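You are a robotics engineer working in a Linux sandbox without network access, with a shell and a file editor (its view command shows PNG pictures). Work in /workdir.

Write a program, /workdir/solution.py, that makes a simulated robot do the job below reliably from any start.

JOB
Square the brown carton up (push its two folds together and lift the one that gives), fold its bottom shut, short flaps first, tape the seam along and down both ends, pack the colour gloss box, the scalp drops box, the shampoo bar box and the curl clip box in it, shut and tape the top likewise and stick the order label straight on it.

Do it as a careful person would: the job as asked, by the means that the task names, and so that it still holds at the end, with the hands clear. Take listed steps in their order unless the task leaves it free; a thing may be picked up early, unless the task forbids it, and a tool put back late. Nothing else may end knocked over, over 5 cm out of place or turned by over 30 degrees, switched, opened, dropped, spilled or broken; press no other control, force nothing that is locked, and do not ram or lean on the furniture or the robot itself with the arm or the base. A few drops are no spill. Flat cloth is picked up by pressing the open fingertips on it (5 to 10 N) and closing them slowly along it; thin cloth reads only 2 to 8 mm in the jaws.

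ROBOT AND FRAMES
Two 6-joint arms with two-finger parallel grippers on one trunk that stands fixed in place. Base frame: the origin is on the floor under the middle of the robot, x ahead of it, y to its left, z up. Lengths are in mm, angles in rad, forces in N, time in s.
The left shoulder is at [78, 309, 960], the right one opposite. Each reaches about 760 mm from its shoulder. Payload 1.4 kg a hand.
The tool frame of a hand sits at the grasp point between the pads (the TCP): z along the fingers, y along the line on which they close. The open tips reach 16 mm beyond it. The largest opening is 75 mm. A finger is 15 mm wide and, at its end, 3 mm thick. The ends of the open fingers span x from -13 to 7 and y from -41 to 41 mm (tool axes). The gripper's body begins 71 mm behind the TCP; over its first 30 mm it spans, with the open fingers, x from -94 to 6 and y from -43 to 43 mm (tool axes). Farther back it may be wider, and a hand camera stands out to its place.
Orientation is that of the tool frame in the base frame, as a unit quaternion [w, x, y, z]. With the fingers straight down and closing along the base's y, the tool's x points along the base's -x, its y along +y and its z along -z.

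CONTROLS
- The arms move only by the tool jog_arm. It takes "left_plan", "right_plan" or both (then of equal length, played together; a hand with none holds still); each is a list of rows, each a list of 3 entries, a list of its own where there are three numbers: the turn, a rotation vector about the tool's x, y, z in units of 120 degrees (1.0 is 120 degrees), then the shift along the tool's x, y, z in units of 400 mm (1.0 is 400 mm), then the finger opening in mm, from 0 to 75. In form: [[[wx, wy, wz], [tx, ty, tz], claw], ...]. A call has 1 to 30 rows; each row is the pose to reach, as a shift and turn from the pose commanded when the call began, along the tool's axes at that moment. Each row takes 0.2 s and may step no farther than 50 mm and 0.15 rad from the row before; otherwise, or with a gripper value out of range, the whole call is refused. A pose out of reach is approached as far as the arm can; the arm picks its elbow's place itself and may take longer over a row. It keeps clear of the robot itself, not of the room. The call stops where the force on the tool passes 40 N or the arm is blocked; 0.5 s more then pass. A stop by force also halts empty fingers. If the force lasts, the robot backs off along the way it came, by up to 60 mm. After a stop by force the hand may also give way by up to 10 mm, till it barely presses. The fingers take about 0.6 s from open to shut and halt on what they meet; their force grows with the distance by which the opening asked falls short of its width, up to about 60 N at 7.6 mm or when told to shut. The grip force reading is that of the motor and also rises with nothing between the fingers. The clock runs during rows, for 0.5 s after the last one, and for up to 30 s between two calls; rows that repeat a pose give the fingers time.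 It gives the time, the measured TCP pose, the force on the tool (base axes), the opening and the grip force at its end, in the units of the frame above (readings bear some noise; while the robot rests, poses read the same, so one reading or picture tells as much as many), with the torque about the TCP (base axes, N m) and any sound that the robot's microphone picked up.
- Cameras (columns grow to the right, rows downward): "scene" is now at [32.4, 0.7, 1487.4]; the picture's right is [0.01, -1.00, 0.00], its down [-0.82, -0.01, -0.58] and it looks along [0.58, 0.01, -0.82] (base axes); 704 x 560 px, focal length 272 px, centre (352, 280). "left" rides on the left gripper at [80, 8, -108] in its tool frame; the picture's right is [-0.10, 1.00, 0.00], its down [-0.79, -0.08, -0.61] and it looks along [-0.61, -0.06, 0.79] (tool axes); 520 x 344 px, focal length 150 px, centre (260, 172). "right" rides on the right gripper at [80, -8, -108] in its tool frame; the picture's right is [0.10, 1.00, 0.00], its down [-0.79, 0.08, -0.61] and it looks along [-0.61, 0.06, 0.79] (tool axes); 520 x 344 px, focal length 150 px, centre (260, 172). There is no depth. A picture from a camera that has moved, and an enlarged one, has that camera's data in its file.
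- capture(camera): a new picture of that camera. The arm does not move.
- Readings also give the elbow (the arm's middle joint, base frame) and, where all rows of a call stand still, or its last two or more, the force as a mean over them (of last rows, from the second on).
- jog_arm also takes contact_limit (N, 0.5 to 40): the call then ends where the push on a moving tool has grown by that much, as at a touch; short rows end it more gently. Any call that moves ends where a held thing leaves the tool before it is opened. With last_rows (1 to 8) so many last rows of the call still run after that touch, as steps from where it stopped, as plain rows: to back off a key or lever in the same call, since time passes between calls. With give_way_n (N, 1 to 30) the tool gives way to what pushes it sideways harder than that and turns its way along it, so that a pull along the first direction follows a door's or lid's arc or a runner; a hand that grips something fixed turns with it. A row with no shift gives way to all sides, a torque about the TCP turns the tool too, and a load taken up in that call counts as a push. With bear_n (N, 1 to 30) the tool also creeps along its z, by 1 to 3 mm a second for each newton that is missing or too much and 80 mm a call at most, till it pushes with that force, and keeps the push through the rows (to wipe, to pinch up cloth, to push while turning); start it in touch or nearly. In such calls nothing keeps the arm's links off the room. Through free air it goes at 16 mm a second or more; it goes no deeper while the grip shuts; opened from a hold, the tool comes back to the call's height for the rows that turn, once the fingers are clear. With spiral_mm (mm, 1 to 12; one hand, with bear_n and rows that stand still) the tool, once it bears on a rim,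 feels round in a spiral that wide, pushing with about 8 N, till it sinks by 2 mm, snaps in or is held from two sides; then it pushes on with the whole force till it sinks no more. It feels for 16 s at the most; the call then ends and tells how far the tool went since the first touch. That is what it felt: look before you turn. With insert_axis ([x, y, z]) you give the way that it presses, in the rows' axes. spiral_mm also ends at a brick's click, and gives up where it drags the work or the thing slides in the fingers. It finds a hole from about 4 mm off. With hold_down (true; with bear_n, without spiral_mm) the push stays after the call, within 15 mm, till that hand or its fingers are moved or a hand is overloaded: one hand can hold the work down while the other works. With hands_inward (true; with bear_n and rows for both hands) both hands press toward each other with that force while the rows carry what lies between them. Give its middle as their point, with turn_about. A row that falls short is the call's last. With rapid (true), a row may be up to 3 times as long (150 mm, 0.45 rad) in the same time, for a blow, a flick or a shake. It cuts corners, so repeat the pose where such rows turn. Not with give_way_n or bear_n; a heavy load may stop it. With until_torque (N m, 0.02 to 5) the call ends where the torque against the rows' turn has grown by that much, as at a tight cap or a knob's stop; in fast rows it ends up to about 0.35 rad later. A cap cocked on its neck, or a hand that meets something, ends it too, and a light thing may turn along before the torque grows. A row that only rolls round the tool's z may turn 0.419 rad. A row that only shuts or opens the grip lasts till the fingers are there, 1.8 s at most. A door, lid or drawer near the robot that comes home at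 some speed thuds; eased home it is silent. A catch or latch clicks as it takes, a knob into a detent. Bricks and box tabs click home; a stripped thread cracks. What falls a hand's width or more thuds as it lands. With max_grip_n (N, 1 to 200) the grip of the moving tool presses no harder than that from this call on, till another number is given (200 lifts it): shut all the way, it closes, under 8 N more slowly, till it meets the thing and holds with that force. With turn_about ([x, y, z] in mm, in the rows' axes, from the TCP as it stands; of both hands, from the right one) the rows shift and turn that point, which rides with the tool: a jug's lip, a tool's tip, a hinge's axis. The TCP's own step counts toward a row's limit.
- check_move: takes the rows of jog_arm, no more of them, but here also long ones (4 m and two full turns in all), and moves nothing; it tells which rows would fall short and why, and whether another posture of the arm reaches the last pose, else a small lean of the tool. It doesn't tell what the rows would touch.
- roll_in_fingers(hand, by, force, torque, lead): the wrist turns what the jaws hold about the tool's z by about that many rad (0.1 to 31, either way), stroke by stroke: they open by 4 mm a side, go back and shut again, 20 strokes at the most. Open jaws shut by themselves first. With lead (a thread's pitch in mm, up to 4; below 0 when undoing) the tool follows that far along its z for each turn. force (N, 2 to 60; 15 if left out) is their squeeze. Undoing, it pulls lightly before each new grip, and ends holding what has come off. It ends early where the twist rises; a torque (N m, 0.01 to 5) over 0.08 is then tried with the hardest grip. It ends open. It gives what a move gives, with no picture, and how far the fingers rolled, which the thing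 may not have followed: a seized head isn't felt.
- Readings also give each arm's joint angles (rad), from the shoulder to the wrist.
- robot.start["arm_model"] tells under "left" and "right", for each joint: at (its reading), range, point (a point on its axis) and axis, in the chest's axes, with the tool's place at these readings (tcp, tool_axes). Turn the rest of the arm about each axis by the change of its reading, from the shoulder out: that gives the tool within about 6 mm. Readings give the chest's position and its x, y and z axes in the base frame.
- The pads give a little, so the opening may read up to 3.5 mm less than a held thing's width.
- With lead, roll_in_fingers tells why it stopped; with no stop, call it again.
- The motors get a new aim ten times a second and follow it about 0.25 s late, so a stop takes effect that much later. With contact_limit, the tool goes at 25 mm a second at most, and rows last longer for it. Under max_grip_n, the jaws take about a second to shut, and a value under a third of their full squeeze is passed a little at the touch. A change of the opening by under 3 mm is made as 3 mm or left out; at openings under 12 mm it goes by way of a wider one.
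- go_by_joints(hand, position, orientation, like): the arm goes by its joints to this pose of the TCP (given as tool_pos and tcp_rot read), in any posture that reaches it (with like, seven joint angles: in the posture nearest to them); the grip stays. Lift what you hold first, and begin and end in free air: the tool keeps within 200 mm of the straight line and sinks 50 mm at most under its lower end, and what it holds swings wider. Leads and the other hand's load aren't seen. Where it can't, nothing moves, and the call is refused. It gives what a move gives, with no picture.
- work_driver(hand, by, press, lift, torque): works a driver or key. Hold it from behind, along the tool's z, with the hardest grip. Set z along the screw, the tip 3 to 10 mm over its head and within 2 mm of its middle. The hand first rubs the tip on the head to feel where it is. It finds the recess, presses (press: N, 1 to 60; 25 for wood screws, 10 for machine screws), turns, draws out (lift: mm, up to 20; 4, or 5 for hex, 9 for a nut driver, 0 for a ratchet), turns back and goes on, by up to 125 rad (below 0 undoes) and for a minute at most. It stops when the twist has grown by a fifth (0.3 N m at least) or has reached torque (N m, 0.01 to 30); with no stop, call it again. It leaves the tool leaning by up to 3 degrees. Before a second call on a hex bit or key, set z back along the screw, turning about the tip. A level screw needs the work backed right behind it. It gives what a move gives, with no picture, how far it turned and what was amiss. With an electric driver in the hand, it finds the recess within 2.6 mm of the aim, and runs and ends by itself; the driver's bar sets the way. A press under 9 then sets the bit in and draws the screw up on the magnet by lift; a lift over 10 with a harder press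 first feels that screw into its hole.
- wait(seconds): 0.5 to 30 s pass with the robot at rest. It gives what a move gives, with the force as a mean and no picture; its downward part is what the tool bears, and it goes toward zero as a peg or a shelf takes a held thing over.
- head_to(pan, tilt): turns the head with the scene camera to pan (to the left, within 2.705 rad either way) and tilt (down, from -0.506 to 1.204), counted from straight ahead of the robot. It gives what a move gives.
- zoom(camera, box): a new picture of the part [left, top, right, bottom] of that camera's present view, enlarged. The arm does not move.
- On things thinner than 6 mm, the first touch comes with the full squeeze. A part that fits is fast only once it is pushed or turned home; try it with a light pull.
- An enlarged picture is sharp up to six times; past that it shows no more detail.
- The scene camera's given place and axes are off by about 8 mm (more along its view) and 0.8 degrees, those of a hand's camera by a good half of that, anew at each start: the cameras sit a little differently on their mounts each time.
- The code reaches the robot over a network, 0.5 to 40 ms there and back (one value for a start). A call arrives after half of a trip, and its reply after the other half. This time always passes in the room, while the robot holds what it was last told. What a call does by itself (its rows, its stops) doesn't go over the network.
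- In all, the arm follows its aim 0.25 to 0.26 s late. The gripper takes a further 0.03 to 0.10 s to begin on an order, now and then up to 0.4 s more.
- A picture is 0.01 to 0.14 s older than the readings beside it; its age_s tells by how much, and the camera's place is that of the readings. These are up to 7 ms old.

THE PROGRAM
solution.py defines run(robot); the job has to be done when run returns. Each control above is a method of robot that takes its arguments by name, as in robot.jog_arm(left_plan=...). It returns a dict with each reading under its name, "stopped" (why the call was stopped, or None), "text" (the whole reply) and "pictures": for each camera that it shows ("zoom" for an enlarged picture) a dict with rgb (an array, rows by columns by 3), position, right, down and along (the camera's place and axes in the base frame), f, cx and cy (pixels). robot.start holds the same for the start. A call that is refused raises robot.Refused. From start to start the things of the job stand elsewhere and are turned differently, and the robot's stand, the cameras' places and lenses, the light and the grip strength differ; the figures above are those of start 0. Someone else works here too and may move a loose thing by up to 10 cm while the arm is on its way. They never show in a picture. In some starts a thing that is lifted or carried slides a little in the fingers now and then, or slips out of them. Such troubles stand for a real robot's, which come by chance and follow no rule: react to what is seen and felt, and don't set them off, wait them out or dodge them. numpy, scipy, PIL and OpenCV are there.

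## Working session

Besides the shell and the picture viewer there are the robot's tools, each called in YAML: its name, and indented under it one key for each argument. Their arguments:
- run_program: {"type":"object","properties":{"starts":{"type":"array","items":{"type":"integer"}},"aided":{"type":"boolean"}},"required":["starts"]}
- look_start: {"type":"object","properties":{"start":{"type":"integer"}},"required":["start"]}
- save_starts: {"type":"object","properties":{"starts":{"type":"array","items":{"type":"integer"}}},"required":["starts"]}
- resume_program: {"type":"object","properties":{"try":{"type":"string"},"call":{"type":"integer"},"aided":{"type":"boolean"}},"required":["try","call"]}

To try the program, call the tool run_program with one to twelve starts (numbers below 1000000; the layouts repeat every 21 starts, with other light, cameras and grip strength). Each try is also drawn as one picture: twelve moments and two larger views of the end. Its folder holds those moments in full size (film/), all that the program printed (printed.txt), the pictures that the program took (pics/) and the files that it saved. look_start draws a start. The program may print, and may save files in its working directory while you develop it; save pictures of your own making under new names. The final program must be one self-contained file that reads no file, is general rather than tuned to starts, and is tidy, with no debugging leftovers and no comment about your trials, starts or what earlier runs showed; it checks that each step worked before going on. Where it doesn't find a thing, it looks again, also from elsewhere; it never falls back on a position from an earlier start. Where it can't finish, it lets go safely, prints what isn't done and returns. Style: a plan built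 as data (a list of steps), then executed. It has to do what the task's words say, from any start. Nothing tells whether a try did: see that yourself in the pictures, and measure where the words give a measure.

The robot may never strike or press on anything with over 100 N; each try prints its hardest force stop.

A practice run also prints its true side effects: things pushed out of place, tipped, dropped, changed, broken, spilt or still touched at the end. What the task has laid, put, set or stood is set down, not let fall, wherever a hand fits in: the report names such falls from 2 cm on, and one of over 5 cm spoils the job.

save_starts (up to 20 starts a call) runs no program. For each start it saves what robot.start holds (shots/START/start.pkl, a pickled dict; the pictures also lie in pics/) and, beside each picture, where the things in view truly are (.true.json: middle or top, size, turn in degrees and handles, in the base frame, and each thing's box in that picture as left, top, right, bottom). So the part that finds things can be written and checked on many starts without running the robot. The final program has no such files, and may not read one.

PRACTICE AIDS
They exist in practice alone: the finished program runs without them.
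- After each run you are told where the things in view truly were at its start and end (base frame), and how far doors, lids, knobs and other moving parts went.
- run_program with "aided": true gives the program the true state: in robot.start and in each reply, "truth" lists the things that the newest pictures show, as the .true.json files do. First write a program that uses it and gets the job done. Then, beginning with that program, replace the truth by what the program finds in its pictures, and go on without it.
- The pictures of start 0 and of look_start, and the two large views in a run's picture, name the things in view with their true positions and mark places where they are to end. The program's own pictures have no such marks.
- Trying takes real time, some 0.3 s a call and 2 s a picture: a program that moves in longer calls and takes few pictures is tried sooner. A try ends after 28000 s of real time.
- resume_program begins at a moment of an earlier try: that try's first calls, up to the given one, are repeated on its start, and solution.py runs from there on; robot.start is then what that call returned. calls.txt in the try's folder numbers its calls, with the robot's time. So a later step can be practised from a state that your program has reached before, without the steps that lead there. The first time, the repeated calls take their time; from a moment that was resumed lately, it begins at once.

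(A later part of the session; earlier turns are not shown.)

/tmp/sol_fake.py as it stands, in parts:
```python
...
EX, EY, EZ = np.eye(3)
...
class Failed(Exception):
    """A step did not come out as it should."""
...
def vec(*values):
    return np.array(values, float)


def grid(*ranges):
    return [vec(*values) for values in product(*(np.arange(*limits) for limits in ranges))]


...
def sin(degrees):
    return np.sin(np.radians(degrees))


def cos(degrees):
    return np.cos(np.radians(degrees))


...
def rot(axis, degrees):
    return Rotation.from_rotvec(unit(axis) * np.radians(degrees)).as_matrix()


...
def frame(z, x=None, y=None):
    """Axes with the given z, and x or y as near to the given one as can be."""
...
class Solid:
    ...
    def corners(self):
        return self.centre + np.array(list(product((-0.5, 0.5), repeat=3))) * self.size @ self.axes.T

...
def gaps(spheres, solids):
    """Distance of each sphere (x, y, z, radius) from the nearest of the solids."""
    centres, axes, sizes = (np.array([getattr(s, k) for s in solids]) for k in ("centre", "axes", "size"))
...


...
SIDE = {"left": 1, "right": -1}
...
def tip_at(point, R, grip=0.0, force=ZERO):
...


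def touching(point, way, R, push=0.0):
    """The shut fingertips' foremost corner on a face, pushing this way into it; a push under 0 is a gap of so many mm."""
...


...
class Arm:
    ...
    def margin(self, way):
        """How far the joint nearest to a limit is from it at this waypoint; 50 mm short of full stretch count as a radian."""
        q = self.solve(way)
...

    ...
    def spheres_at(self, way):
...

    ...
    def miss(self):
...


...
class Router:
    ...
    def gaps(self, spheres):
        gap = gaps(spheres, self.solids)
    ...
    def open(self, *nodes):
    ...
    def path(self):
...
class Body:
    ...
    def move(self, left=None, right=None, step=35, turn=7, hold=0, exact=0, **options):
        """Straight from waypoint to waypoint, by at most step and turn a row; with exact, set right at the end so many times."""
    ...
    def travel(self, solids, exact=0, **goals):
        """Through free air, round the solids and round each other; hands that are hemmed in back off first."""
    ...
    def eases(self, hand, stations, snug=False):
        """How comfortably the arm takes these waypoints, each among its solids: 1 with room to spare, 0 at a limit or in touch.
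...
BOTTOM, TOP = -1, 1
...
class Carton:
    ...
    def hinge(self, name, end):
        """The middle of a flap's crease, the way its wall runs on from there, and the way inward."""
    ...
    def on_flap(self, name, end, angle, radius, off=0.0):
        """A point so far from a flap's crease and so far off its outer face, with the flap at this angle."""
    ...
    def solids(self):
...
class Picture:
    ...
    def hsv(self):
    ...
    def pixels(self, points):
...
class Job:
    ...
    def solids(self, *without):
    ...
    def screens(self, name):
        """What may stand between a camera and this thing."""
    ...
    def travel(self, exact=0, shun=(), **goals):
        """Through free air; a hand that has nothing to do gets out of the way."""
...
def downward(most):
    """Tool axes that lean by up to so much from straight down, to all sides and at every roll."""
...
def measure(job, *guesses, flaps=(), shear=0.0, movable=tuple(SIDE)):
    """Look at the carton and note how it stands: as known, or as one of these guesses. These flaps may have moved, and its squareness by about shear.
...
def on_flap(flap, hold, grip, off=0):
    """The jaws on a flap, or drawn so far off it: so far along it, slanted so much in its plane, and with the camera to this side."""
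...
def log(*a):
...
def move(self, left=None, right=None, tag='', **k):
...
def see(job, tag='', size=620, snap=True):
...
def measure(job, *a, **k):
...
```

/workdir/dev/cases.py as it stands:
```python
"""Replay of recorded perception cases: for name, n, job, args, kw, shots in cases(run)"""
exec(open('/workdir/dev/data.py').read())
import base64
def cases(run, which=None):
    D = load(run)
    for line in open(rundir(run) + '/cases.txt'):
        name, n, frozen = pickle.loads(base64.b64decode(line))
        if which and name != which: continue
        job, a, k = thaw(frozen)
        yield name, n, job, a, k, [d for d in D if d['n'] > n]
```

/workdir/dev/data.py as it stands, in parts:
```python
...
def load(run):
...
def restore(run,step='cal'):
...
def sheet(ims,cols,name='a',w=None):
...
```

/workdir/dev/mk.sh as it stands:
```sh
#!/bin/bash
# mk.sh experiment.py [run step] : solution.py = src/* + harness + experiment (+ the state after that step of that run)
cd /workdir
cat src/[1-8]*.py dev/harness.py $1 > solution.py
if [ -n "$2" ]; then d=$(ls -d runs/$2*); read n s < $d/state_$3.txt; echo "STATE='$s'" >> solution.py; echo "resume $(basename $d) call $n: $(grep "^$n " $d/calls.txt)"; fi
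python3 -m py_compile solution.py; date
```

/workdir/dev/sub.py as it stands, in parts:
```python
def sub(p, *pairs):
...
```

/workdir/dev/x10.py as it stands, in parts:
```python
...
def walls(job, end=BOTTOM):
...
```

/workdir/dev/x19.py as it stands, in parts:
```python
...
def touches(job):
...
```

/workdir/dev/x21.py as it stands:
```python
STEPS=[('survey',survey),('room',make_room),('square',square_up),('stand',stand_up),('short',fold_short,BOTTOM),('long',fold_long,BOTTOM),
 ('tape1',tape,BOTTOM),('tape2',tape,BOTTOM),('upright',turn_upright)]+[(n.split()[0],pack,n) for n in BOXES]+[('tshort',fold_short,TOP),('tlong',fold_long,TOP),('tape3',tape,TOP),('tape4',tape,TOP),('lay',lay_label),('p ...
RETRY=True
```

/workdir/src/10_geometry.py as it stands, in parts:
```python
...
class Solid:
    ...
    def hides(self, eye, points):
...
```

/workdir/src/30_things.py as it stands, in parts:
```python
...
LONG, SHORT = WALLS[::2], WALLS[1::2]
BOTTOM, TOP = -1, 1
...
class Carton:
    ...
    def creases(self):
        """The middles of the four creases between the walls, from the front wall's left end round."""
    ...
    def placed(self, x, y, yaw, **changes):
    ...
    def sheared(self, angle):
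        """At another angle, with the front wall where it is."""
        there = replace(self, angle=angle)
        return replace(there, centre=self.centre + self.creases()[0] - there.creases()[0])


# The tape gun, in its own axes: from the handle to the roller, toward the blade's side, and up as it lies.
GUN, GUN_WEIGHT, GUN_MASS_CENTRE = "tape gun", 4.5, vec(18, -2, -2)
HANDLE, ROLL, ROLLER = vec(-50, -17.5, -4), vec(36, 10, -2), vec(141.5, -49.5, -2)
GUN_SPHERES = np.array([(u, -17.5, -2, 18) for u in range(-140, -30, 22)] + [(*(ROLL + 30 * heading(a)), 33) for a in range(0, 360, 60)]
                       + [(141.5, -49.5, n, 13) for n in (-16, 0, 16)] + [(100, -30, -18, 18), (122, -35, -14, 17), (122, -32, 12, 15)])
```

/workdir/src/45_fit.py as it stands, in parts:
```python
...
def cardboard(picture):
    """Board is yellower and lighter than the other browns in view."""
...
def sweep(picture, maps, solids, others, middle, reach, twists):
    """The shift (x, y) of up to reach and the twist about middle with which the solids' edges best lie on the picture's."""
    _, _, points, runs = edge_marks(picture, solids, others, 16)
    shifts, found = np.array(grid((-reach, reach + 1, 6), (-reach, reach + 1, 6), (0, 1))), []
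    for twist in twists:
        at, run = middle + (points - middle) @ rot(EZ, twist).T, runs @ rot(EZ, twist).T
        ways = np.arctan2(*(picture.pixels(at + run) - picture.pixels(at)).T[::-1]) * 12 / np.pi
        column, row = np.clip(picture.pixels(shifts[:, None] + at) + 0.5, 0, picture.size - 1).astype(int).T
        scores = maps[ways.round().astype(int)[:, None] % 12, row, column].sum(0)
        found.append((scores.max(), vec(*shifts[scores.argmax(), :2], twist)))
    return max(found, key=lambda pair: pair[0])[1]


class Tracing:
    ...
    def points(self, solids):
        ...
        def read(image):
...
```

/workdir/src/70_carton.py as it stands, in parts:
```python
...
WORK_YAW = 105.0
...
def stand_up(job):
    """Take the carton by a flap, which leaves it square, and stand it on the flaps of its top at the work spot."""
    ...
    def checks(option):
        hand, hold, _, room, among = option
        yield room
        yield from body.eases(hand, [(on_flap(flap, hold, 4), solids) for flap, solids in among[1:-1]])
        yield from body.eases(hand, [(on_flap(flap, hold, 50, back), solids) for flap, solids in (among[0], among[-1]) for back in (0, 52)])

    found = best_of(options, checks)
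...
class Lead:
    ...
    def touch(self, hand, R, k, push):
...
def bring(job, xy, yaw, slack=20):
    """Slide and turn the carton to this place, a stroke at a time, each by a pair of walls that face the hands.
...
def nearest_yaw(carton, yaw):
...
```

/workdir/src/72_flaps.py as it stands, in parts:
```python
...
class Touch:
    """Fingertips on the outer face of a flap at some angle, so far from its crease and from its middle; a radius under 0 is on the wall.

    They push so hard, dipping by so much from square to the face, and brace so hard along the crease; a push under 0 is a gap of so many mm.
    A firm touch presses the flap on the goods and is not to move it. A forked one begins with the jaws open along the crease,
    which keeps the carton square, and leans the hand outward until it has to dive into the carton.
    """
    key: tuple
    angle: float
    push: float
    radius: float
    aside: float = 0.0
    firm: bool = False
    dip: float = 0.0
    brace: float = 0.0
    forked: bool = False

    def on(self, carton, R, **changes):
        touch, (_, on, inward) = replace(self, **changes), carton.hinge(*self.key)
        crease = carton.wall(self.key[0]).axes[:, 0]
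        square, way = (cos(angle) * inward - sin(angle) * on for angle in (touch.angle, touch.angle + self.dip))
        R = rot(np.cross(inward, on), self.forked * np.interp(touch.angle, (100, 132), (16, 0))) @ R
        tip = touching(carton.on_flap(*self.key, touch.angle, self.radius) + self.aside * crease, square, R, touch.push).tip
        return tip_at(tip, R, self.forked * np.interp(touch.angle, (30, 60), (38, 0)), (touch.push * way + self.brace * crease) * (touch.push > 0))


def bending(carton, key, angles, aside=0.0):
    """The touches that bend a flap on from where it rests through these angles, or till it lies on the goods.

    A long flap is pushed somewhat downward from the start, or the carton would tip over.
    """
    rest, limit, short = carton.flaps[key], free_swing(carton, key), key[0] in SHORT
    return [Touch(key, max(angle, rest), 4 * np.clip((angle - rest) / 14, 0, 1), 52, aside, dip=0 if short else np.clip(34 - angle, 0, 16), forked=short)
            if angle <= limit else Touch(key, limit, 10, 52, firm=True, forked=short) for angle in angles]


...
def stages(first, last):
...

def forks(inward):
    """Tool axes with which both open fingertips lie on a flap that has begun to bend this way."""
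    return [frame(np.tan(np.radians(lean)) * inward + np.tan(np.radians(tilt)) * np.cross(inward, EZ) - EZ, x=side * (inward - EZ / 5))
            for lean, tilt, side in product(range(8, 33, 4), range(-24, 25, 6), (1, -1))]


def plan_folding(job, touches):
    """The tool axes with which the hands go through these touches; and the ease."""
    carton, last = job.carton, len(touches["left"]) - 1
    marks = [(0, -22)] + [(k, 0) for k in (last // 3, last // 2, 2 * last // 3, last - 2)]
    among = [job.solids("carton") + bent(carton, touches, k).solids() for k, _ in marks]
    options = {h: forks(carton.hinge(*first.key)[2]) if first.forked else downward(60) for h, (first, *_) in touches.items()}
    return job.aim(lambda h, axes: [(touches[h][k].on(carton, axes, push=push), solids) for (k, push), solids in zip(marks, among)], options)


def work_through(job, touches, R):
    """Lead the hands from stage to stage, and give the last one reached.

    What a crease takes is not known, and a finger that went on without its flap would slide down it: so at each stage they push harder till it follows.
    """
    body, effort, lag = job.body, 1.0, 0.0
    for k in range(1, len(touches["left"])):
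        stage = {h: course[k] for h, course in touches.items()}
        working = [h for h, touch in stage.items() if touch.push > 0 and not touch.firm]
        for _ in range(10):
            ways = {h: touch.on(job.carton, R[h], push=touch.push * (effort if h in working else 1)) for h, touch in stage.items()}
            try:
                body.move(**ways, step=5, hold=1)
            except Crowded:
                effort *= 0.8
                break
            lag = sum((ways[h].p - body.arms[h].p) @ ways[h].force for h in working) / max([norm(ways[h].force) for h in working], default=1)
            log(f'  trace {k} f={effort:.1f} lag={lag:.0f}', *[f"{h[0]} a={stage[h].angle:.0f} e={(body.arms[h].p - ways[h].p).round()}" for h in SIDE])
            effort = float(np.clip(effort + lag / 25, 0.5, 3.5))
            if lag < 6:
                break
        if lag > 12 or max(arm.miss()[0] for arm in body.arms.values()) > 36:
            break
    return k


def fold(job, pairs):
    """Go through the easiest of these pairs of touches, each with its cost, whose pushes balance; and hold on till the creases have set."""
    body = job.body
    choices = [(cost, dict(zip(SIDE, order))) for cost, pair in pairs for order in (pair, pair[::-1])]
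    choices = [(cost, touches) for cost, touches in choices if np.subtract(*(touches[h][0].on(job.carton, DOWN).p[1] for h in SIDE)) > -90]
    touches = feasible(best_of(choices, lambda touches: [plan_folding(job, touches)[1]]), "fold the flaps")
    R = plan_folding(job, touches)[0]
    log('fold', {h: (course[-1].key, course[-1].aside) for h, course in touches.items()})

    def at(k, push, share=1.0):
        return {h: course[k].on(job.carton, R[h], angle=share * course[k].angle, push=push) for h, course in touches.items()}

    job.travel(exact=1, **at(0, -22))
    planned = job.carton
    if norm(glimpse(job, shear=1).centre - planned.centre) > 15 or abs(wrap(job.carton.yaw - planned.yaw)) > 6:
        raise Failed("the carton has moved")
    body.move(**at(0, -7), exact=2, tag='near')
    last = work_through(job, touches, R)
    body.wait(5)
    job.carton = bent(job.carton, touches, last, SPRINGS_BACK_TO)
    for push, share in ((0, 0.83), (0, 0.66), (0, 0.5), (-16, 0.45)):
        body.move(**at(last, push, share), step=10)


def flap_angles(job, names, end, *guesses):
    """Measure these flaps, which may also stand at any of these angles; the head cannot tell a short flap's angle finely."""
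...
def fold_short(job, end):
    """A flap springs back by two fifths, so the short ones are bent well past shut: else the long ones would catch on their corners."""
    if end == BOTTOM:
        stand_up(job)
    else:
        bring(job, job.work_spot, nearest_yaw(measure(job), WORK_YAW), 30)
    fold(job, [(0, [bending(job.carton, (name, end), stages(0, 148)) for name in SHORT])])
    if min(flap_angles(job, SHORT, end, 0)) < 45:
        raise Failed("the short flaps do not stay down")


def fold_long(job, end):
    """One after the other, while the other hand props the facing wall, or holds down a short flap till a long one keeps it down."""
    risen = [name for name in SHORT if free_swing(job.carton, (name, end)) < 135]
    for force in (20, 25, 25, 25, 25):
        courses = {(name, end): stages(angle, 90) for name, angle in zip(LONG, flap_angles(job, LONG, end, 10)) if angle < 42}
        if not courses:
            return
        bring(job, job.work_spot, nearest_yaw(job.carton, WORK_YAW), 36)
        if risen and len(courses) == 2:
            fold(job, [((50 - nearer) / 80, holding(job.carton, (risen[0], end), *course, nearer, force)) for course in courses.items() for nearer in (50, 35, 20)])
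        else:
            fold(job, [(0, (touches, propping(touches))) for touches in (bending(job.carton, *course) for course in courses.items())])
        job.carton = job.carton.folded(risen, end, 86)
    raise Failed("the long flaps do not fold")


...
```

```bash
cd /workdir && cat > dev/x25.py <<'E'
def padtest(job):
    body, carton = job.body, job.carton
    keys = {'left': ('left', BOTTOM), 'right': ('right', BOTTOM)}
    def way(h, R, a, push, up=0):
        _, on, inward = carton.hinge(*keys[h]); n = cos(a) * inward - sin(a) * on
        y = R[:, 1] * np.sign(R[:, 1] @ inward)
        return tip_at(carton.on_flap(*keys[h], a, 52) + 20 * y - max(-push, 0) * n + 2.5 * R[:, 0] + up * EZ, R, 40.0, max(push, 0) * n)
    R = {}
    for h in SIDE:
        inward = carton.hinge(*keys[h])[2]
        R[h] = max((frame(sin(15) * inward - cos(15) * EZ + t * np.cross(inward, EZ), y=s * inward) for s in (1, -1) for t in (-.2, 0, .2)), key=lambda R: body.arms[h].margin(way(h, R, 20, 1)))
        log(h, R[h].round(2).tolist(), body.arms[h].margin(way(h, R[h], 20, 1)))
    job.travel(exact=1, **{h: way(h, R[h], 0, -14, 55) for h in SIDE})
    body.move(**{h: way(h, R[h], 0, -10) for h in SIDE}, exact=2)
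    for a, push in ((0, 0.3), (4, 1.5), (9, 2.6), (12, 3.3), (15, 4), (18, 4), (24, 4), (30, 5), (40, 5), (50, 5)):
        ways = {h: way(h, R[h], a, push) for h in SIDE}
        body.move(**ways, step=5, hold=1)
        log(f'  a={a}', *[f"{h[0]} e={(body.arms[h].p - ways[h].p).round()}" for h in SIDE])
        see(job)
STEPS=[('stand',stand_up),('short',padtest)]
E
dev/mk.sh dev/x25.py 090_start35 stand
```

```text
resume 090_start35 call 292: 292 581.6 s zoom
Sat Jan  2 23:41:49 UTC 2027
```

resume_program:
  try: "090_start35"
  call: 292
  aided: true

```text
start 35: the program ran to its end; ended at 605 s after 29 calls; force stops 0; side effects: po carton left bottom is still touched; po carton right bottom is still touched; picture: runs/093_start35/film.png
truly, at the start (base frame, mm): brown carton middle [527.0, -153.0, 742.0], turned -84.0 degrees; colour gloss box middle [578.0, 162.0, 758.0], turned -60.0 degrees; brown carton inside top [485.0, -158.0, 818.0], turned -84.0 degrees; scalp drops box middle [428.0, 216.0, 758.0], turned -29.0 degrees; shampoo bar box middle [444.0, 47.0, 755.0], turned -62.0 degrees; curl clip box middle [621.0, 45.0, 752.0], turned -40.0 degrees; order label middle [718.0, 123.0, 815.0], turned -94.0 degrees; brown carton left bottom flap middle [441.0, -127.0, 748.0], turned to 0.0 degrees (shut 90.0, open 0.0); brown carton front bottom flap middle [441.0, -162.0, 742.0], turned to 0.0 degrees (shut 90.0, open 0.0); brown carton left wall middle [523.0, -118.0, 748.0], turned to 2.0 degrees (shut 90.0, open 0.0); brown carton back bottom flap middle [457.0, -311.0, 751.0], turned to 0.0 degrees (shut 90.0, open 0.0); brown carton back wall middle [542.0, -302.0, 751.0], turned to 178.0 degrees (shut 90.0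, open 0.0); brown carton left top flap middle [605.0, -110.0, 748.0], turned to 0.0 degrees (shut 90.0, open 0.0); brown carton front top flap middle [613.0, -144.0, 742.0], turned to 0.0 degrees (shut 90.0, open 0.0); brown carton back top flap middle [628.0, -293.0, 751.0], turned to 0.0 degrees (shut 90.0, open 0.0)
truly, at the end (base frame, mm): brown carton middle [364.0, -165.0, 864.0], turned -74.0 degrees; colour gloss box middle [578.0, 162.0, 758.0], turned -60.0 degrees; brown carton inside top [438.0, -144.0, 906.0], turned -74.0 degrees; scalp drops box middle [428.0, 216.0, 758.0], turned -29.0 degrees; shampoo bar box middle [441.0, 325.0, 755.0], turned -86.0 degrees; curl clip box middle [442.0, 102.0, 752.0], turned -119.0 degrees; order label middle [718.0, 123.0, 815.0], turned -94.0 degrees; brown carton left bottom flap middle [415.0, -71.0, 932.0], turned to 51.1 degrees (shut 90.0, open 0.0); brown carton right bottom flap middle [464.0, -228.0, 932.0], turned to 50.8 degrees (shut 90.0, open 0.0); brown carton front bottom flap middle [363.0, -165.0, 950.0], turned to -1.6 degrees (shut 90.0, open 0.0); brown carton back bottom flap middle [516.0, -134.0, 950.0], turned to -1.6 degrees (shut 90.0, open 0.0); brown carton left wall middle [410.0, -42.0, 864.0], turned to 85.5 degrees (shut 90.0, open 0.0); brown carton right wall middle [470.0, -257.0, 864.0], turned to 85.5 degrees (shut 90.0, open 0.0); brown carton back wall middle [515.0, -134.0, 864.0], turned to 94.5 degrees (shut 90.0, open 0.0); brown carton left top flap middle [410.0, -42.0, 782.0], turned to 0.0 degrees (shut 90.0, open 0.0); brown carton right top flap middle [470.0, -257.0, 782.0], turned to -0.0 degrees (shut 90.0, open 0.0)
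truly, parts that move: brown carton left bottom flap turns from 90 (shut) to 0 (open) degrees: 0 at the start, -0.1 to 51.1 on the way, 51.1 at the end; brown carton front bottom flap turns from 90 (shut) to 0 (open) degrees: 0 at the start, -1.6 to 0 on the way, -1.6 at the end; brown carton left wall turns from 90 (shut) to 0 (open) degrees: 2 at the start, 2 to 85.9 on the way, 85.5 at the end; brown carton back bottom flap turns from 90 (shut) to 0 (open) degrees: 0 at the start, -1.6 to 1.3 on the way, -1.6 at the end; brown carton back wall turns from 90 (shut) to 0 (open) degrees: 178 at the start, 94.1 to 178 on the way, 94.5 at the end; brown carton left top flap turns from 90 (shut) to 0 (open) degrees: 0 at the start, 0 to 0 on the way, 0 at the end; brown carton front top flap turns from 90 (shut) to 0 (open) degrees: 0 at the start, 0 to 1.3 on the way, 1 at the end; brown carton back top flap turns from 90 (shut) to 0 (open) degrees: 0 at the start, 0 to 0 on the way, 0 at the end
```

```bash
cd /workdir && tail -n +2 runs/093_start35/out.txt | cut -c1-130 | paste - - | cut -c1-200 | tail -16
```

```text
left [[-0.96, -0.14, 0.24], [-0.19, 0.96, -0.21], [-0.2, -0.25, -0.95]] 0.19240017457738873	right [[-0.96, -0.24, 0.14], [-0.19, 0.94, 0.29], [-0.2, 0.25, -0.95]] 0.39970325267570206
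  !! reach  left -0.03	  !! reach  left -0.03
  ??  #297 l e=[11.1 -6.9  0.6] p=[ 402.8  -48.2 1035.2] q=[0.72, 0.86, 0.41, 1.5, 1.57, 0.89] dq=[ 0.3 -0.2 -0.2  3.1  0.1  0.3] 	  a=0 l e=[-3.  1. -6.] r e=[0. 1. 1.]
  TRUE  #303 [ 439.  -149.8  864. ] psi=105.6 ang=85.9  up=[0. 0.] n=11	  a=4 l e=[-2.  1. -5.] r e=[ 0. -1.  0.]
  TRUE  #305 [ 439.3 -149.5  864. ] psi=105.5 ang=85.9 lb=3 rb=3 up=[-0.  0.] n=12	  a=9 l e=[-3.  3. -5.] r e=[ 0. -1.  0.]
  TRUE  #307 [ 439.3 -149.5  864. ] psi=105.5 ang=85.9 lb=7 rb=8 up=[-0.  0.] n=12	  a=12 l e=[-3.  4. -5.] r e=[ 1. -1.  0.]
  TRUE  #309 [ 439.5 -149.5  864. ] psi=105.5 ang=85.9 lb=9 rb=10 up=[0. 0.] n=12	  a=15 l e=[-3.  4. -4.] r e=[ 1. -2.  1.]
  TRUE  #311 [ 439.5 -149.5  864. ] psi=105.5 ang=85.9 lb=11 rb=12 up=[0. 0.] n=12	  a=18 l e=[-3.  4. -3.] r e=[ 1. -3. -1.]
  TRUE  #313 [ 439.5 -149.5  864. ] psi=105.5 ang=85.8 lb=14 rb=14 up=[0. 0.] n=12	  a=24 l e=[-5.  9. -3.] r e=[ 1. -3.  1.]
  TRUE  #315 [ 439.5 -149.5  864. ] psi=105.5 ang=85.8 lb=14 rb=20 up=[0. 0.] n=12	  a=30 l e=[-5.  8. -1.] r e=[ 2. -4.  2.]
  TRUE  #317 [ 439.5 -149.5  864. ] psi=105.9 ang=85.5 lb=22 rb=25 up=[0. 0.] n=12	  a=40 l e=[-4.  3. -4.] r e=[ 1. -1.  1.]
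  TRUE  #319 [ 439.7 -149.5  864. ] psi=105.8 ang=85.5 lb=41 rb=39 up=[0. 0.] n=12	  !! reach  left 0.0
  a=50 l e=[-4.  5. -3.] r e=[ 1.  0. -2.]	  TRUE  #321 [ 439.8 -149.5  864. ] psi=105.7 ang=85.5 lb=51 rb=51 up=[-0. -0.] n=11
== short done #321 t=605.2 cpu=0.8	
```

```bash
cd /workdir
sed -n 1,85p src/45_fit.py | sed -n '30,85p'; grep -n "sweep(" src/*.py; cat dev/sub.py
```

```text
def round_about(place, reach):
    return np.column_stack([place[:2] - reach, place[:2] + reach])


def spots(picture, tint, parts, area, yaws):
    """Places on the table (x, y, yaw), the best first, where these parts, given about the origin,
    would cover what has this tint and leave bare what is round them."""
    height = np.mean([part.centre[2] for part in parts])
    eye = picture.p - vec(*np.mean(area, 1), 0)
    radius = max(np.linalg.norm(part.corners() - height * EZ, axis=1).max() for part in parts) * 1.4
    cell = max(3.0, radius / 60)
    half = int(radius / cell) + 6
    grid = np.stack(np.meshgrid(*(np.arange(low - half * cell, high + half * cell, cell) for low, high in area), [height], indexing="ij"), -1)[:, :, 0]
    pixels = picture.pixels(grid)
    plan = sample(tint(picture) * ~picture.hidden, pixels) * ((pixels >= 0) & (pixels < picture.size)).all(-1) * (picture.depth(grid) > 1)
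    rays = 3 * np.stack(np.meshgrid(*[cell * np.arange(-half, half + 1)] * 2, [height], indexing="ij"), -1).reshape(-1, 3) - 2 * eye
    matches = []
    for yaw in yaws:
        inside = np.any([part.hides(eye @ rot(EZ, yaw), rays @ rot(EZ, yaw)) for part in parts], 0).reshape(2 * half + 1, -1)
        ring = ndimage.binary_dilation(inside, iterations=5) & ~inside
        matches.append(cv2.filter2D(plan, -1, inside / inside.sum() - ring / ring.sum())[half:-half, half:-half])
    match, turn, grid = np.max(matches, 0), np.argmax(matches, 0), grid[half:-half, half:-half, :2]
    enough, places = max(0.6 * match.max(), 0.12), []
    while match.max() >= enough and len(places) < 6:
        best = np.unravel_index(match.argmax(), match.shape)
        places.append(vec(*grid[best], yaws[turn[best]]))
        match[np.linalg.norm(grid - grid[best], axis=-1) < 80] = 0
    return places


def edge_marks(picture, solids, others, spacing):
    """Pieces of the solids' edges that are open to the camera: each one's solid, its middle in that solid's axes and in space, and its run."""
    marks = []
    for k, solid in enumerate(solids):
        for a, b in solid.edges(picture.p):
            count = int(norm(b - a) / spacing + 0.7)
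            middles = [a + (i + 0.5) / count * (b - a) for i in range(count)]
            marks += [(k, *middle, *solid.at(*middle), *(solid.axes @ (b - a) / count)) for middle in middles]
    marks = np.array(marks).reshape(-1, 10)
    marks = marks[(picture.depth(marks[:, 4:7]) > 40) & ~np.any([solid.hides(picture.p, marks[:, 4:7]) for solid in solids + others], 0)]
    return marks[:, 0].astype(int), *np.split(marks[:, 1:], 3, axis=1)


def edge_like(contrast):
    return contrast**2 / (contrast**2 + 0.08**2)


def edge_maps(picture):
    """For twelve directions, by how much more each pixel looks like an edge that runs so than like one across it."""
    (by_row, by_column), blur = np.gradient(picture.tones, axis=(0, 1)), max(picture.f / 140, 2)
    maps = np.array([edge_like(2 * np.linalg.norm(by_row * cos(a) - by_column * sin(a), axis=2)) for a in range(0, 180, 15)], np.float32)
    maps = np.array([cv2.GaussianBlur(cv2.dilate(plane, np.ones((int(blur) | 1,) * 2)), (0, 0), blur / 2) for plane in maps - np.roll(maps, 6, axis=0)])
    return np.pad(((maps - 0.12) * ~picture.hidden)[:, 1:-1, 1:-1], ((0, 0), (1, 1), (1, 1)))


src/45_fit.py:86:def sweep(picture, maps, solids, others, middle, reach, twists):
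src/45_fit.py:215:        yield [middle + sweep(first, edge_maps(first), self.parts(middle), others, middle, int(np.ptp(area, axis=1).mean() / 2), self.yaws)]
src/60_job.py:224:            shift = sweep(picture, maps, guess.solids(), job.screens("carton"), guess.centre, reach, twists)
def sub(p, *pairs):
    p = '/workdir/' + p; s = open(p).read()
    for a, b in zip(pairs[::2], pairs[1::2]):
        assert s.count(a) == 1, (p, a, s.count(a))
        s = s.replace(a, b)
    open(p, 'w').write(s)
```

```bash
cd /workdir && grep -n "class Picture" -A48 src/40_eyes.py | sed -n '8,49p'; grep -n "def clearance" -A10 src/10_geometry.py; grep -n "def best_of" -A22 src/10_geometry.py
```

```text
11-    c: np.ndarray
12-    hidden: np.ndarray = None
13-
14-    @classmethod
15-    def given(cls, camera, shot):
16-        return cls(camera, np.asarray(shot["rgb"], np.uint8), vec(*shot["position"]),
17-                   frame(shot["along"], x=vec(*shot["right"])), shot["f"], vec(shot["cx"], shot["cy"]) - 0.5)
18-
19-    @property
20-    def size(self):
21-        return np.array(self.rgb.shape[1::-1])
22-
23-    @cached_property
24-    def hsv(self):
25-        return cv2.cvtColor(cv2.GaussianBlur(self.rgb / np.float32(255), (0, 0), 1), cv2.COLOR_RGB2HSV).transpose(2, 0, 1)
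26-
27-    @cached_property
28-    def tones(self):
29-        """Brightness and, magnified, two colour differences, all as ratios."""
30-        logs = np.log(cv2.GaussianBlur(self.rgb.astype(np.float32), (0, 0), 0.7) + 25)
31-        return logs @ np.float32([(0.33, 2, 0.5), (0.33, -2, 0.5), (0.33, 0, -1)])
32-
33-    def depth(self, points):
34-        return (points - self.p) @ self.R[:, 2]
35-
36-    def pixels(self, points):
37-        d = (points - self.p) @ self.R
38-        return self.c + self.f * d[..., :2] / np.maximum(d[..., 2:], 1)
39-
40-    def beyond(self, pixels):
41-        """Points far out on the rays through these pixels."""
42-        return self.p + 3000 * ((pixels - self.c) / self.f @ self.R[:, :2].T + self.R[:, 2])
43-
44-    def covered(self, spheres):
45-        """The pixels in which any of the spheres shows."""
46-        mask = np.zeros(self.rgb.shape[:2], np.uint8)
47-        ring = np.array([heading(a) for a in range(0, 360, 30)])
48-        for *centre, radius in spheres:
49-            if self.depth(vec(*centre)) > radius + 2:
50-                rim = centre + radius * ring @ frame(centre - self.p, y=self.R[:, 1]).T
51-                cv2.fillConvexPoly(mask, np.clip(self.pixels(rim), -9999, 9999).astype(np.int32), 1)
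52-        return mask > 0
169:def clearance(solids, others):
170-    return float(gaps(np.vstack([solid.outline() for solid in solids]), others).min())
171-
172-
173-def best_of(options, checks, enough=np.inf):
174-    """The best of some (cost, option) pairs, and its ease: the least that its checks give, 1 at most. An option is worth its ease less its cost.
175-
176-    The checks are drawn one by one, and no more of them once the option cannot win; the first option that is easy enough ends the search.
177-    """
178-    best, easy, worth = None, -np.inf, -np.inf
179-    for cost, option in sorted(options, key=lambda pair: pair[0]):
173:def best_of(options, checks, enough=np.inf):
174-    """The best of some (cost, option) pairs, and its ease: the least that its checks give, 1 at most. An option is worth its ease less its cost.
175-
176-    The checks are drawn one by one, and no more of them once the option cannot win; the first option that is easy enough ends the search.
177-    """
178-    best, easy, worth = None, -np.inf, -np.inf
179-    for cost, option in sorted(options, key=lambda pair: pair[0]):
180-        if 1 - cost <= worth or easy >= enough:
181-            break
182-        ease = 1.0
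183-        for value in checks(option):
184-            ease = min(ease, value)
185-            if ease - cost <= worth:
186-                break
187-        else:
188-            best, easy, worth = option, ease, ease - cost
189-    return best, easy
190-
191-
```

```bash
cd /workdir && python3 - <<'E'
import sys; sys.path.insert(0,'dev')
from sub import sub
sub('src/45_fit.py','''    shifts, found = np.array(grid((-reach, reach + 1, 6), (-reach, reach + 1, 6), (0, 1))), []
    for twist in twists:
        at, run = middle + (points - middle) @ rot(EZ, twist).T, runs @ rot(EZ, twist).T
        ways = np.arctan2(*(picture.pixels(at + run) - picture.pixels(at)).T[::-1]) * 12 / np.pi
        column, row = np.clip(picture.pixels(shifts[:, None] + at) + 0.5, 0, picture.size - 1).astype(int).T
''','''    shifts, found = np.array(grid((-reach, reach + 1, 6), (-reach, reach + 1, 6), (0, 1))), []
    stride = 1 + len(points) * len(shifts) // 2_000_000
    for twist in twists:
        at, run = middle + (points[::stride] - middle) @ rot(EZ, twist).T, runs[::stride] @ rot(EZ, twist).T
        ways = np.arctan2(*(picture.pixels(at + run) - picture.pixels(at)).T[::-1]) * 12 / np.pi
        *across, depth = np.float32((at - picture.p) @ picture.R).T[:, :, None] + np.float32(shifts @ picture.R).T[:, None]
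        column, row = (np.clip(c + 0.5 + picture.f * v / np.maximum(depth, 1), 0, size - 1).astype(int)
                       for v, c, size in zip(across, picture.c.tolist(), picture.size.tolist()))
''')
sub('src/72_flaps.py','''    A firm touch presses the flap on the goods and is not to move it. A forked one begins with the jaws open along the crease,
    which keeps the carton square, and leans the hand outward until it has to dive into the carton.
''','''    A firm touch presses the flap on the goods and is not to move it. A padded one is made with one pad of the open jaws,
    which does not slip as the fingers' sides do. A diving one leans the hand outward until it has to go down into the carton.
''','''    forked: bool = False
''','''    manner: str = "plain"
''','''        R = rot(np.cross(inward, on), self.forked * np.interp(touch.angle, (100, 132), (16, 0))) @ R
        tip = touching(carton.on_flap(*self.key, touch.angle, self.radius) + self.aside * crease, square, R, touch.push).tip
        return tip_at(tip, R, self.forked * np.interp(touch.angle, (30, 60), (38, 0)), (touch.push * way + self.brace * crease) * (touch.push > 0))
''','''        point, gap = carton.on_flap(*self.key, touch.angle, self.radius) + self.aside * crease, max(-touch.push, 0)
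        force = (touch.push * way + self.brace * crease) * (touch.push > 0)
        if self.manner == "padded":
            grip = 38 + 1.6 * gap
            return tip_at(point - gap * square + R @ vec(2.5, grip / 2 * np.sign(R[:, 1] @ inward), 0), R, grip, force)
        if self.manner == "diving":
            R = rot(np.cross(inward, on), np.interp(touch.angle, (100, 132), (16, 0))) @ R
        return tip_at(touching(point, square, R, touch.push).tip, R, 0.0, force)

    def stances(self, carton):
        """The tool axes with which it may be made."""
        inward = carton.hinge(*self.key)[2]
        pointing = [np.tan(np.radians(lean)) * inward + np.tan(np.radians(tilt)) * np.cross(inward, EZ) - EZ
                    for lean, tilt in product(range(8, 33, 4), range(-24, 25, 6))]
        return {"plain": downward(60),
                "padded": [frame(z, y=side * inward) for z in pointing for side in (1, -1)],
                "diving": [frame(z, x=side * (inward - EZ / 5)) for z in pointing for side in (1, -1)]}[self.manner]
''','''def bending(carton, key, angles, aside=0.0):''','''def bending(carton, key, angles, aside=0.0, manner="plain"):''',
'''np.clip(34 - angle, 0, 16), forked=short)
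            if angle <= limit else Touch(key, limit, 10, 52, firm=True, forked=short) for angle in angles]''',
'''np.clip(34 - angle, 0, 16), manner=manner)
            if angle <= limit else Touch(key, limit, 10, 52, firm=True, manner=manner) for angle in angles]''',
'''def forks(inward):
    """Tool axes with which both open fingertips lie on a flap that has begun to bend this way."""
    return [frame(np.tan(np.radians(lean)) * inward + np.tan(np.radians(tilt)) * np.cross(inward, EZ) - EZ, x=side * (inward - EZ / 5))
            for lean, tilt, side in product(range(8, 33, 4), range(-24, 25, 6), (1, -1))]


''','',
'''    options = {h: forks(carton.hinge(*first.key)[2]) if first.forked else downward(60) for h, (first, *_) in touches.items()}
''','''    options = {h: course[0].stances(carton) for h, course in touches.items()}
''',
'''so at each stage they push harder till it follows.
    """''','''so at each stage they push harder till it follows.
    Pads that have taken hold draw the carton square, so that the short flaps pass between the long walls.
    """''',
'''        if lag > 12 or max(arm.miss()[0] for arm in body.arms.values()) > 36:
            break
''','''        if lag > 12 or max(arm.miss()[0] for arm in body.arms.values()) > 36:
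            break
        if stage["left"].manner == "padded" and stage["left"].push > 2:
            job.carton = job.carton.squarer(5)
''',
'''whose pushes balance; and hold on till the creases have set."""''','''whose pushes balance, and hold on till the creases have set;
    whether they got to the end."""''',
'''        body.move(**at(last, push, share), step=10)
''','''        body.move(**at(last, push, share), step=10)
    return last > len(touches["left"]) - 3
''',
'''    """A flap springs back by two fifths, so the short ones are bent well past shut: else the long ones would catch on their corners."""
    if end == BOTTOM:
        stand_up(job)
    else:
        bring(job, job.work_spot, nearest_yaw(measure(job), WORK_YAW), 30)
    fold(job, [(0, [bending(job.carton, (name, end), stages(0, 148)) for name in SHORT])])
    if min(flap_angles(job, SHORT, end, 0)) < 45:
        raise Failed("the short flaps do not stay down")
''','''    """A flap springs back by two fifths, so the short ones are bent well past shut: else the long ones would catch on their corners.

    The open tube would fold up between two fingers that slip, so its flaps are begun with the pads.
    """
    if end == BOTTOM:
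        stand_up(job)
    else:
        bring(job, job.work_spot, nearest_yaw(measure(job), WORK_YAW), 30)
    for manner, last in (("padded", 72), ("diving", 148))[end == TOP:]:
        rest = min(job.carton.flaps[name, end] for name in SHORT)
        if rest < last / 2 or manner == "diving":
            through = fold(job, [(0, [bending(job.carton, (name, end), stages(rest, last), manner=manner) for name in SHORT])])
            if min(flap_angles(job, SHORT, end, 0)) < 35 or not through:
                raise Failed("the short flaps do not stay down")
''',
'''    for force in (20, 25, 25, 25, 25):
        courses = {(name, end): stages(angle, 90) for name, angle in zip(LONG, flap_angles(job, LONG, end, 10)) if angle < 42}
        if not courses:
            return
''','''    for tries, force in enumerate((20, 25, 25, 25, 25)):
        courses = {(name, end): stages(angle, 90) for name, angle in zip(LONG, flap_angles(job, LONG, end, 10)) if angle < 42}
        if not courses:
            return
        if tries == len(courses) == 2:
            fold_short(job, end)
''')
sub('src/30_things.py','''        return replace(there, centre=self.centre + self.creases()[0] - there.creases()[0])
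''','''        return replace(there, centre=self.centre + self.creases()[0] - there.creases()[0])

    def squarer(self, most):
        """Standing, nearer to square by up to so much, with its end walls moved sideways."""
        gain = np.clip(90 - self.angle, -most, most)
        return self.placed(*self.centre[:2], self.yaw + gain * np.sign(self.axes[2, 2]), angle=self.angle + gain)
''')
sub('src/70_carton.py','''        yield room
        yield from body.eases(hand, [(on_flap(flap, hold, 4), solids) for flap, solids in among[1:-1]])
''','''        yield room
        yield gaps(body.arms[hand].spheres_at(on_flap(among[-1][0], hold, 4))[16:], [among[-1][0]]).min() / 8
        yield from body.eases(hand, [(on_flap(flap, hold, 4), solids) for flap, solids in among[1:-1]])
''')
E
dev/mk.sh dev/x21.py; cat > /tmp/t.py <<'E'
exec(open('/workdir/dev/cases.py').read())
job=restore('090_start35','stand'); c=job.carton; s=c.squarer(5)
print(c.yaw,c.angle,c.hinge('left',-1)[2],s.yaw,s.angle,s.hinge('left',-1)[2])
ims=[]
for name,n,job,a,k,shots in cases('090_start43','measure'):
    if n>=190 and n<200:
        for d in shots[:2]:
            if d['call']=='zoom': ims.append(d['shot']['rgb'])
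D=load('090_start43'); ims=[d['shot']['rgb'] for d in D if d['n']>=195 and d['n']<=205]; print([(d['n'],d['cam']) for d in D if d['n']>=195])
sheet(ims[:3],3)
E
python3 /tmp/t.py
```

```text
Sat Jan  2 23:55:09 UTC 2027
105.64682832977206 85.80461546763107 [ 0.2 -1.  -0. ] 101.45144379740313 90.0 [ 0.2 -1.  -0. ]
[(196, 'scene'), (200, 'scene'), (201, 'scene'), (205, 'scene'), (215, 'scene'), (219, 'scene')]
```

View /workdir/v/a.png

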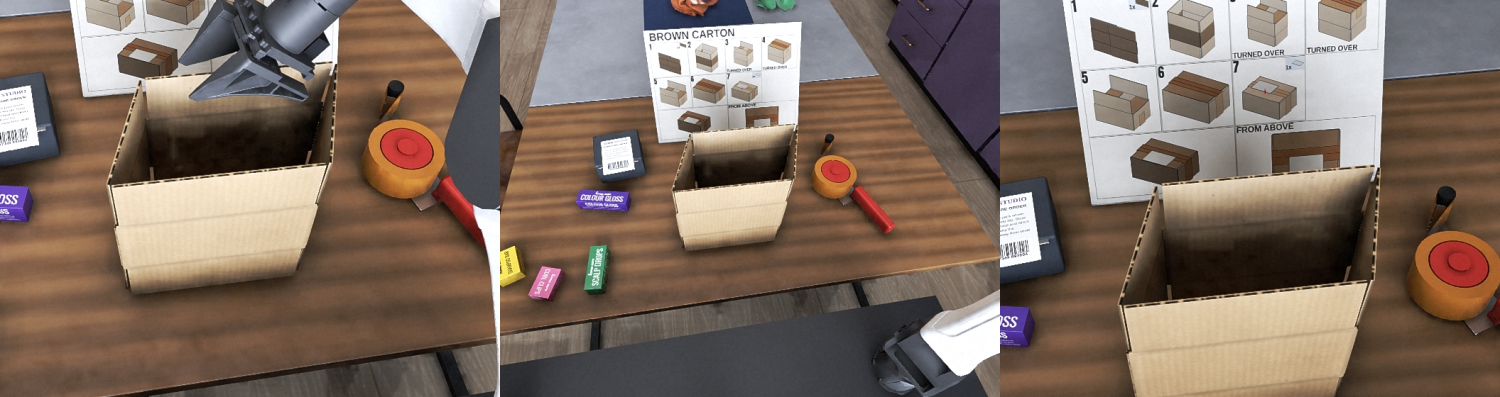

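```bash
cd /workdir && sed -n 1,28p src/45_fit.py; grep -n "def outline" -A8 src/10_geometry.py; cat > /tmp/t.py <<'E'
exec(open('/workdir/dev/cases.py').read())
import re
def share(pic,c,job):
    pts=np.array([s.at(*(s.size*vec(i,0,j))) for s in c.solids() for i in (-.3,0,.3) for j in (-.3,0,.3)])
    pts=pts[~np.any([s.hides(pic.p,pts) for s in job.screens('carton')],0)]
    if not len(pts): return 0,0,0
    u=pic.pixels(pts); ins=((u>=0)&(u<pic.size-1)).all(1); col,row=u[ins].astype(int).T; ok=~pic.hidden[row,col]
    h,s,v=pic.hsv[:,row[ok],col[ok]]
    return round(float(np.mean(cardboard(pic)[row[ok],col[ok]])),2), round(float(np.mean((s>0.18)&(h>10)&(h<55))),2), int(ok.sum())
for run in sys.argv[1:]:
    out=[]; C=list(cases(run,'measure')); D=load(run)
    for (name,n,job,a,k,shots),(_,n2,job2,*_) in zip(C,C[1:]):
        d=[d for d in shots if d['n']<=n2 and d['cam']=='scene']
        if not d or n2-n>12: continue
        d=d[0]; pic=placed(job,d); out.append((n,int(job2.carton.centre[0]),*share(pic,job2.carton,job2)))
    print(run,' '.join(f"{n}:{x}:{a}/{b}/{m}" for n,x,a,b,m in out))
E
python3 /tmp/t.py 090_start43 090_start35 090_start37 090_start34 090_start40 090_start41 2>&1 | cut -c1-700
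```

```text
# ---------------------------------------------------------------- finding things in pictures

def ramp(value, low, high):
    return np.clip((value - low) / (high - low), 0, 1).astype(np.float32)


def hued(hue, spread, vivid):
    """Tells for each pixel, from 0 to 1, how well it has this hue and at least this saturation."""
    def tint(picture):
        h, s, v = picture.hsv
        return ramp(np.abs(wrap(h - hue)), spread + 4, spread - 4) * ramp(s, 0.6 * vivid, vivid) * ramp(v, 0.1, 0.2)
    return tint


def cardboard(picture):
    """Board is yellower and lighter than the other browns in view."""
    h, s, v = picture.hsv
    brown = hued(31, 19, 0.25)(picture) * ramp(s, 0.75, 0.65)
    shade = h + 12 * np.log(v + 0.02)
    middle = np.percentile(shade[brown > 0.5], (20, 97)).mean() if (brown > 0.5).any() else 0
    return brown * ramp(shade, middle - 5, middle + 5)


def white(picture):
    h, s, v = picture.hsv
    return ramp(s, 0.25, 0.15) * ramp(v, 0.45, 0.6)
127:    def outline(self):
128-        """Points along the edges, as spheres of no size."""
129-        points = np.concatenate([np.linspace(a, b, int(norm(b - a) / 20) + 2) for a, b in Solid.edges(self)])
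130-        return np.column_stack([self.centre + points @ self.axes.T, np.zeros(len(points))])
131-
132-    def hides(self, eye, points):
133-        normals, halves = self.slabs()
134-        start, run = normals @ (eye - self.centre), (points - eye) @ normals.T + 1e-9
135-        crossings = np.sort([(side * np.maximum(halves - 0.3, 0) - start) / run for side in (-1, 1)], axis=0)
090_start43 133:395:0.77/1.0/108 134:415:0.63/1.0/108 173:428:0.53/1.0/101 179:440:0.82/1.0/106 195:597:0.13/0.79/78
090_start35 166:521:1.0/1.0/108 167:511:0.86/1.0/108 227:530:1.0/1.0/108 231:520:0.96/1.0/108 270:548:0.62/0.88/91 276:560:0.83/1.0/100 291:428:0.33/0.99/108 292:428:0.33/0.98/108
090_start37 216:455:1.0/1.0/108 217:454:0.9/1.0/108 260:470:0.83/0.98/96 266:481:0.71/1.0/105 281:417:0.37/1.0/108 282:416:0.36/0.99/108
090_start34 225:408:0.98/1.0/108 226:428:0.77/1.0/108 265:442:0.74/0.98/97 271:453:0.69/1.0/105 286:419:0.49/1.0/108 287:420:0.5/1.0/108 328:431:0.73/1.0/108 332:431:0.72/1.0/108 371:425:0.55/0.99/108 415:374:0.6/0.99/108 416:374:0.61/0.99/108 420:418:0.39/0.98/108 526:415:0.7/1.0/108 532:418:0.69/1.0/108 642:431:0.68/1.0/108 648:290:0.21/1.0/104 673:419:0.76/1.0/108 674:370:0.49/1.0/107 698:450:0.51/1.0/107 699:450:0.52/1.0/107 700:380:0.24/1.0/107 886:415:0.53/1.0/88 925:427:0.71/1.0/89 929:427:0.72/1.0/89 971:433:0.72/1.0/88 1007:442:0.74/1.0/88 1049:442:0.75/1.0/88 1086:436:0.62/1.0/88 1087:436:0.62/0.99/88 1153:434:0.76/1.0/88 1274:422:0.69/1.0/90
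090_start40 197:416:0.91/1.0/108 223:436:0.7/0.93/97 229:445:0.73/1.0/107 244:421:0.51/0.99/108 245:421:0.51/0.98/108 296:459:0.17/0.85/75
090_start41 160:489:0.99/1.0/108 161:479:0.93/1.0/108 198:497:1.0/1.0/108 202:477:0.91/1.0/108 244:503:0.88/0.99/96 250:515:0.8/1.0/102 265:433:0.03/1.0/108 266:433:0.04/1.0/108
```

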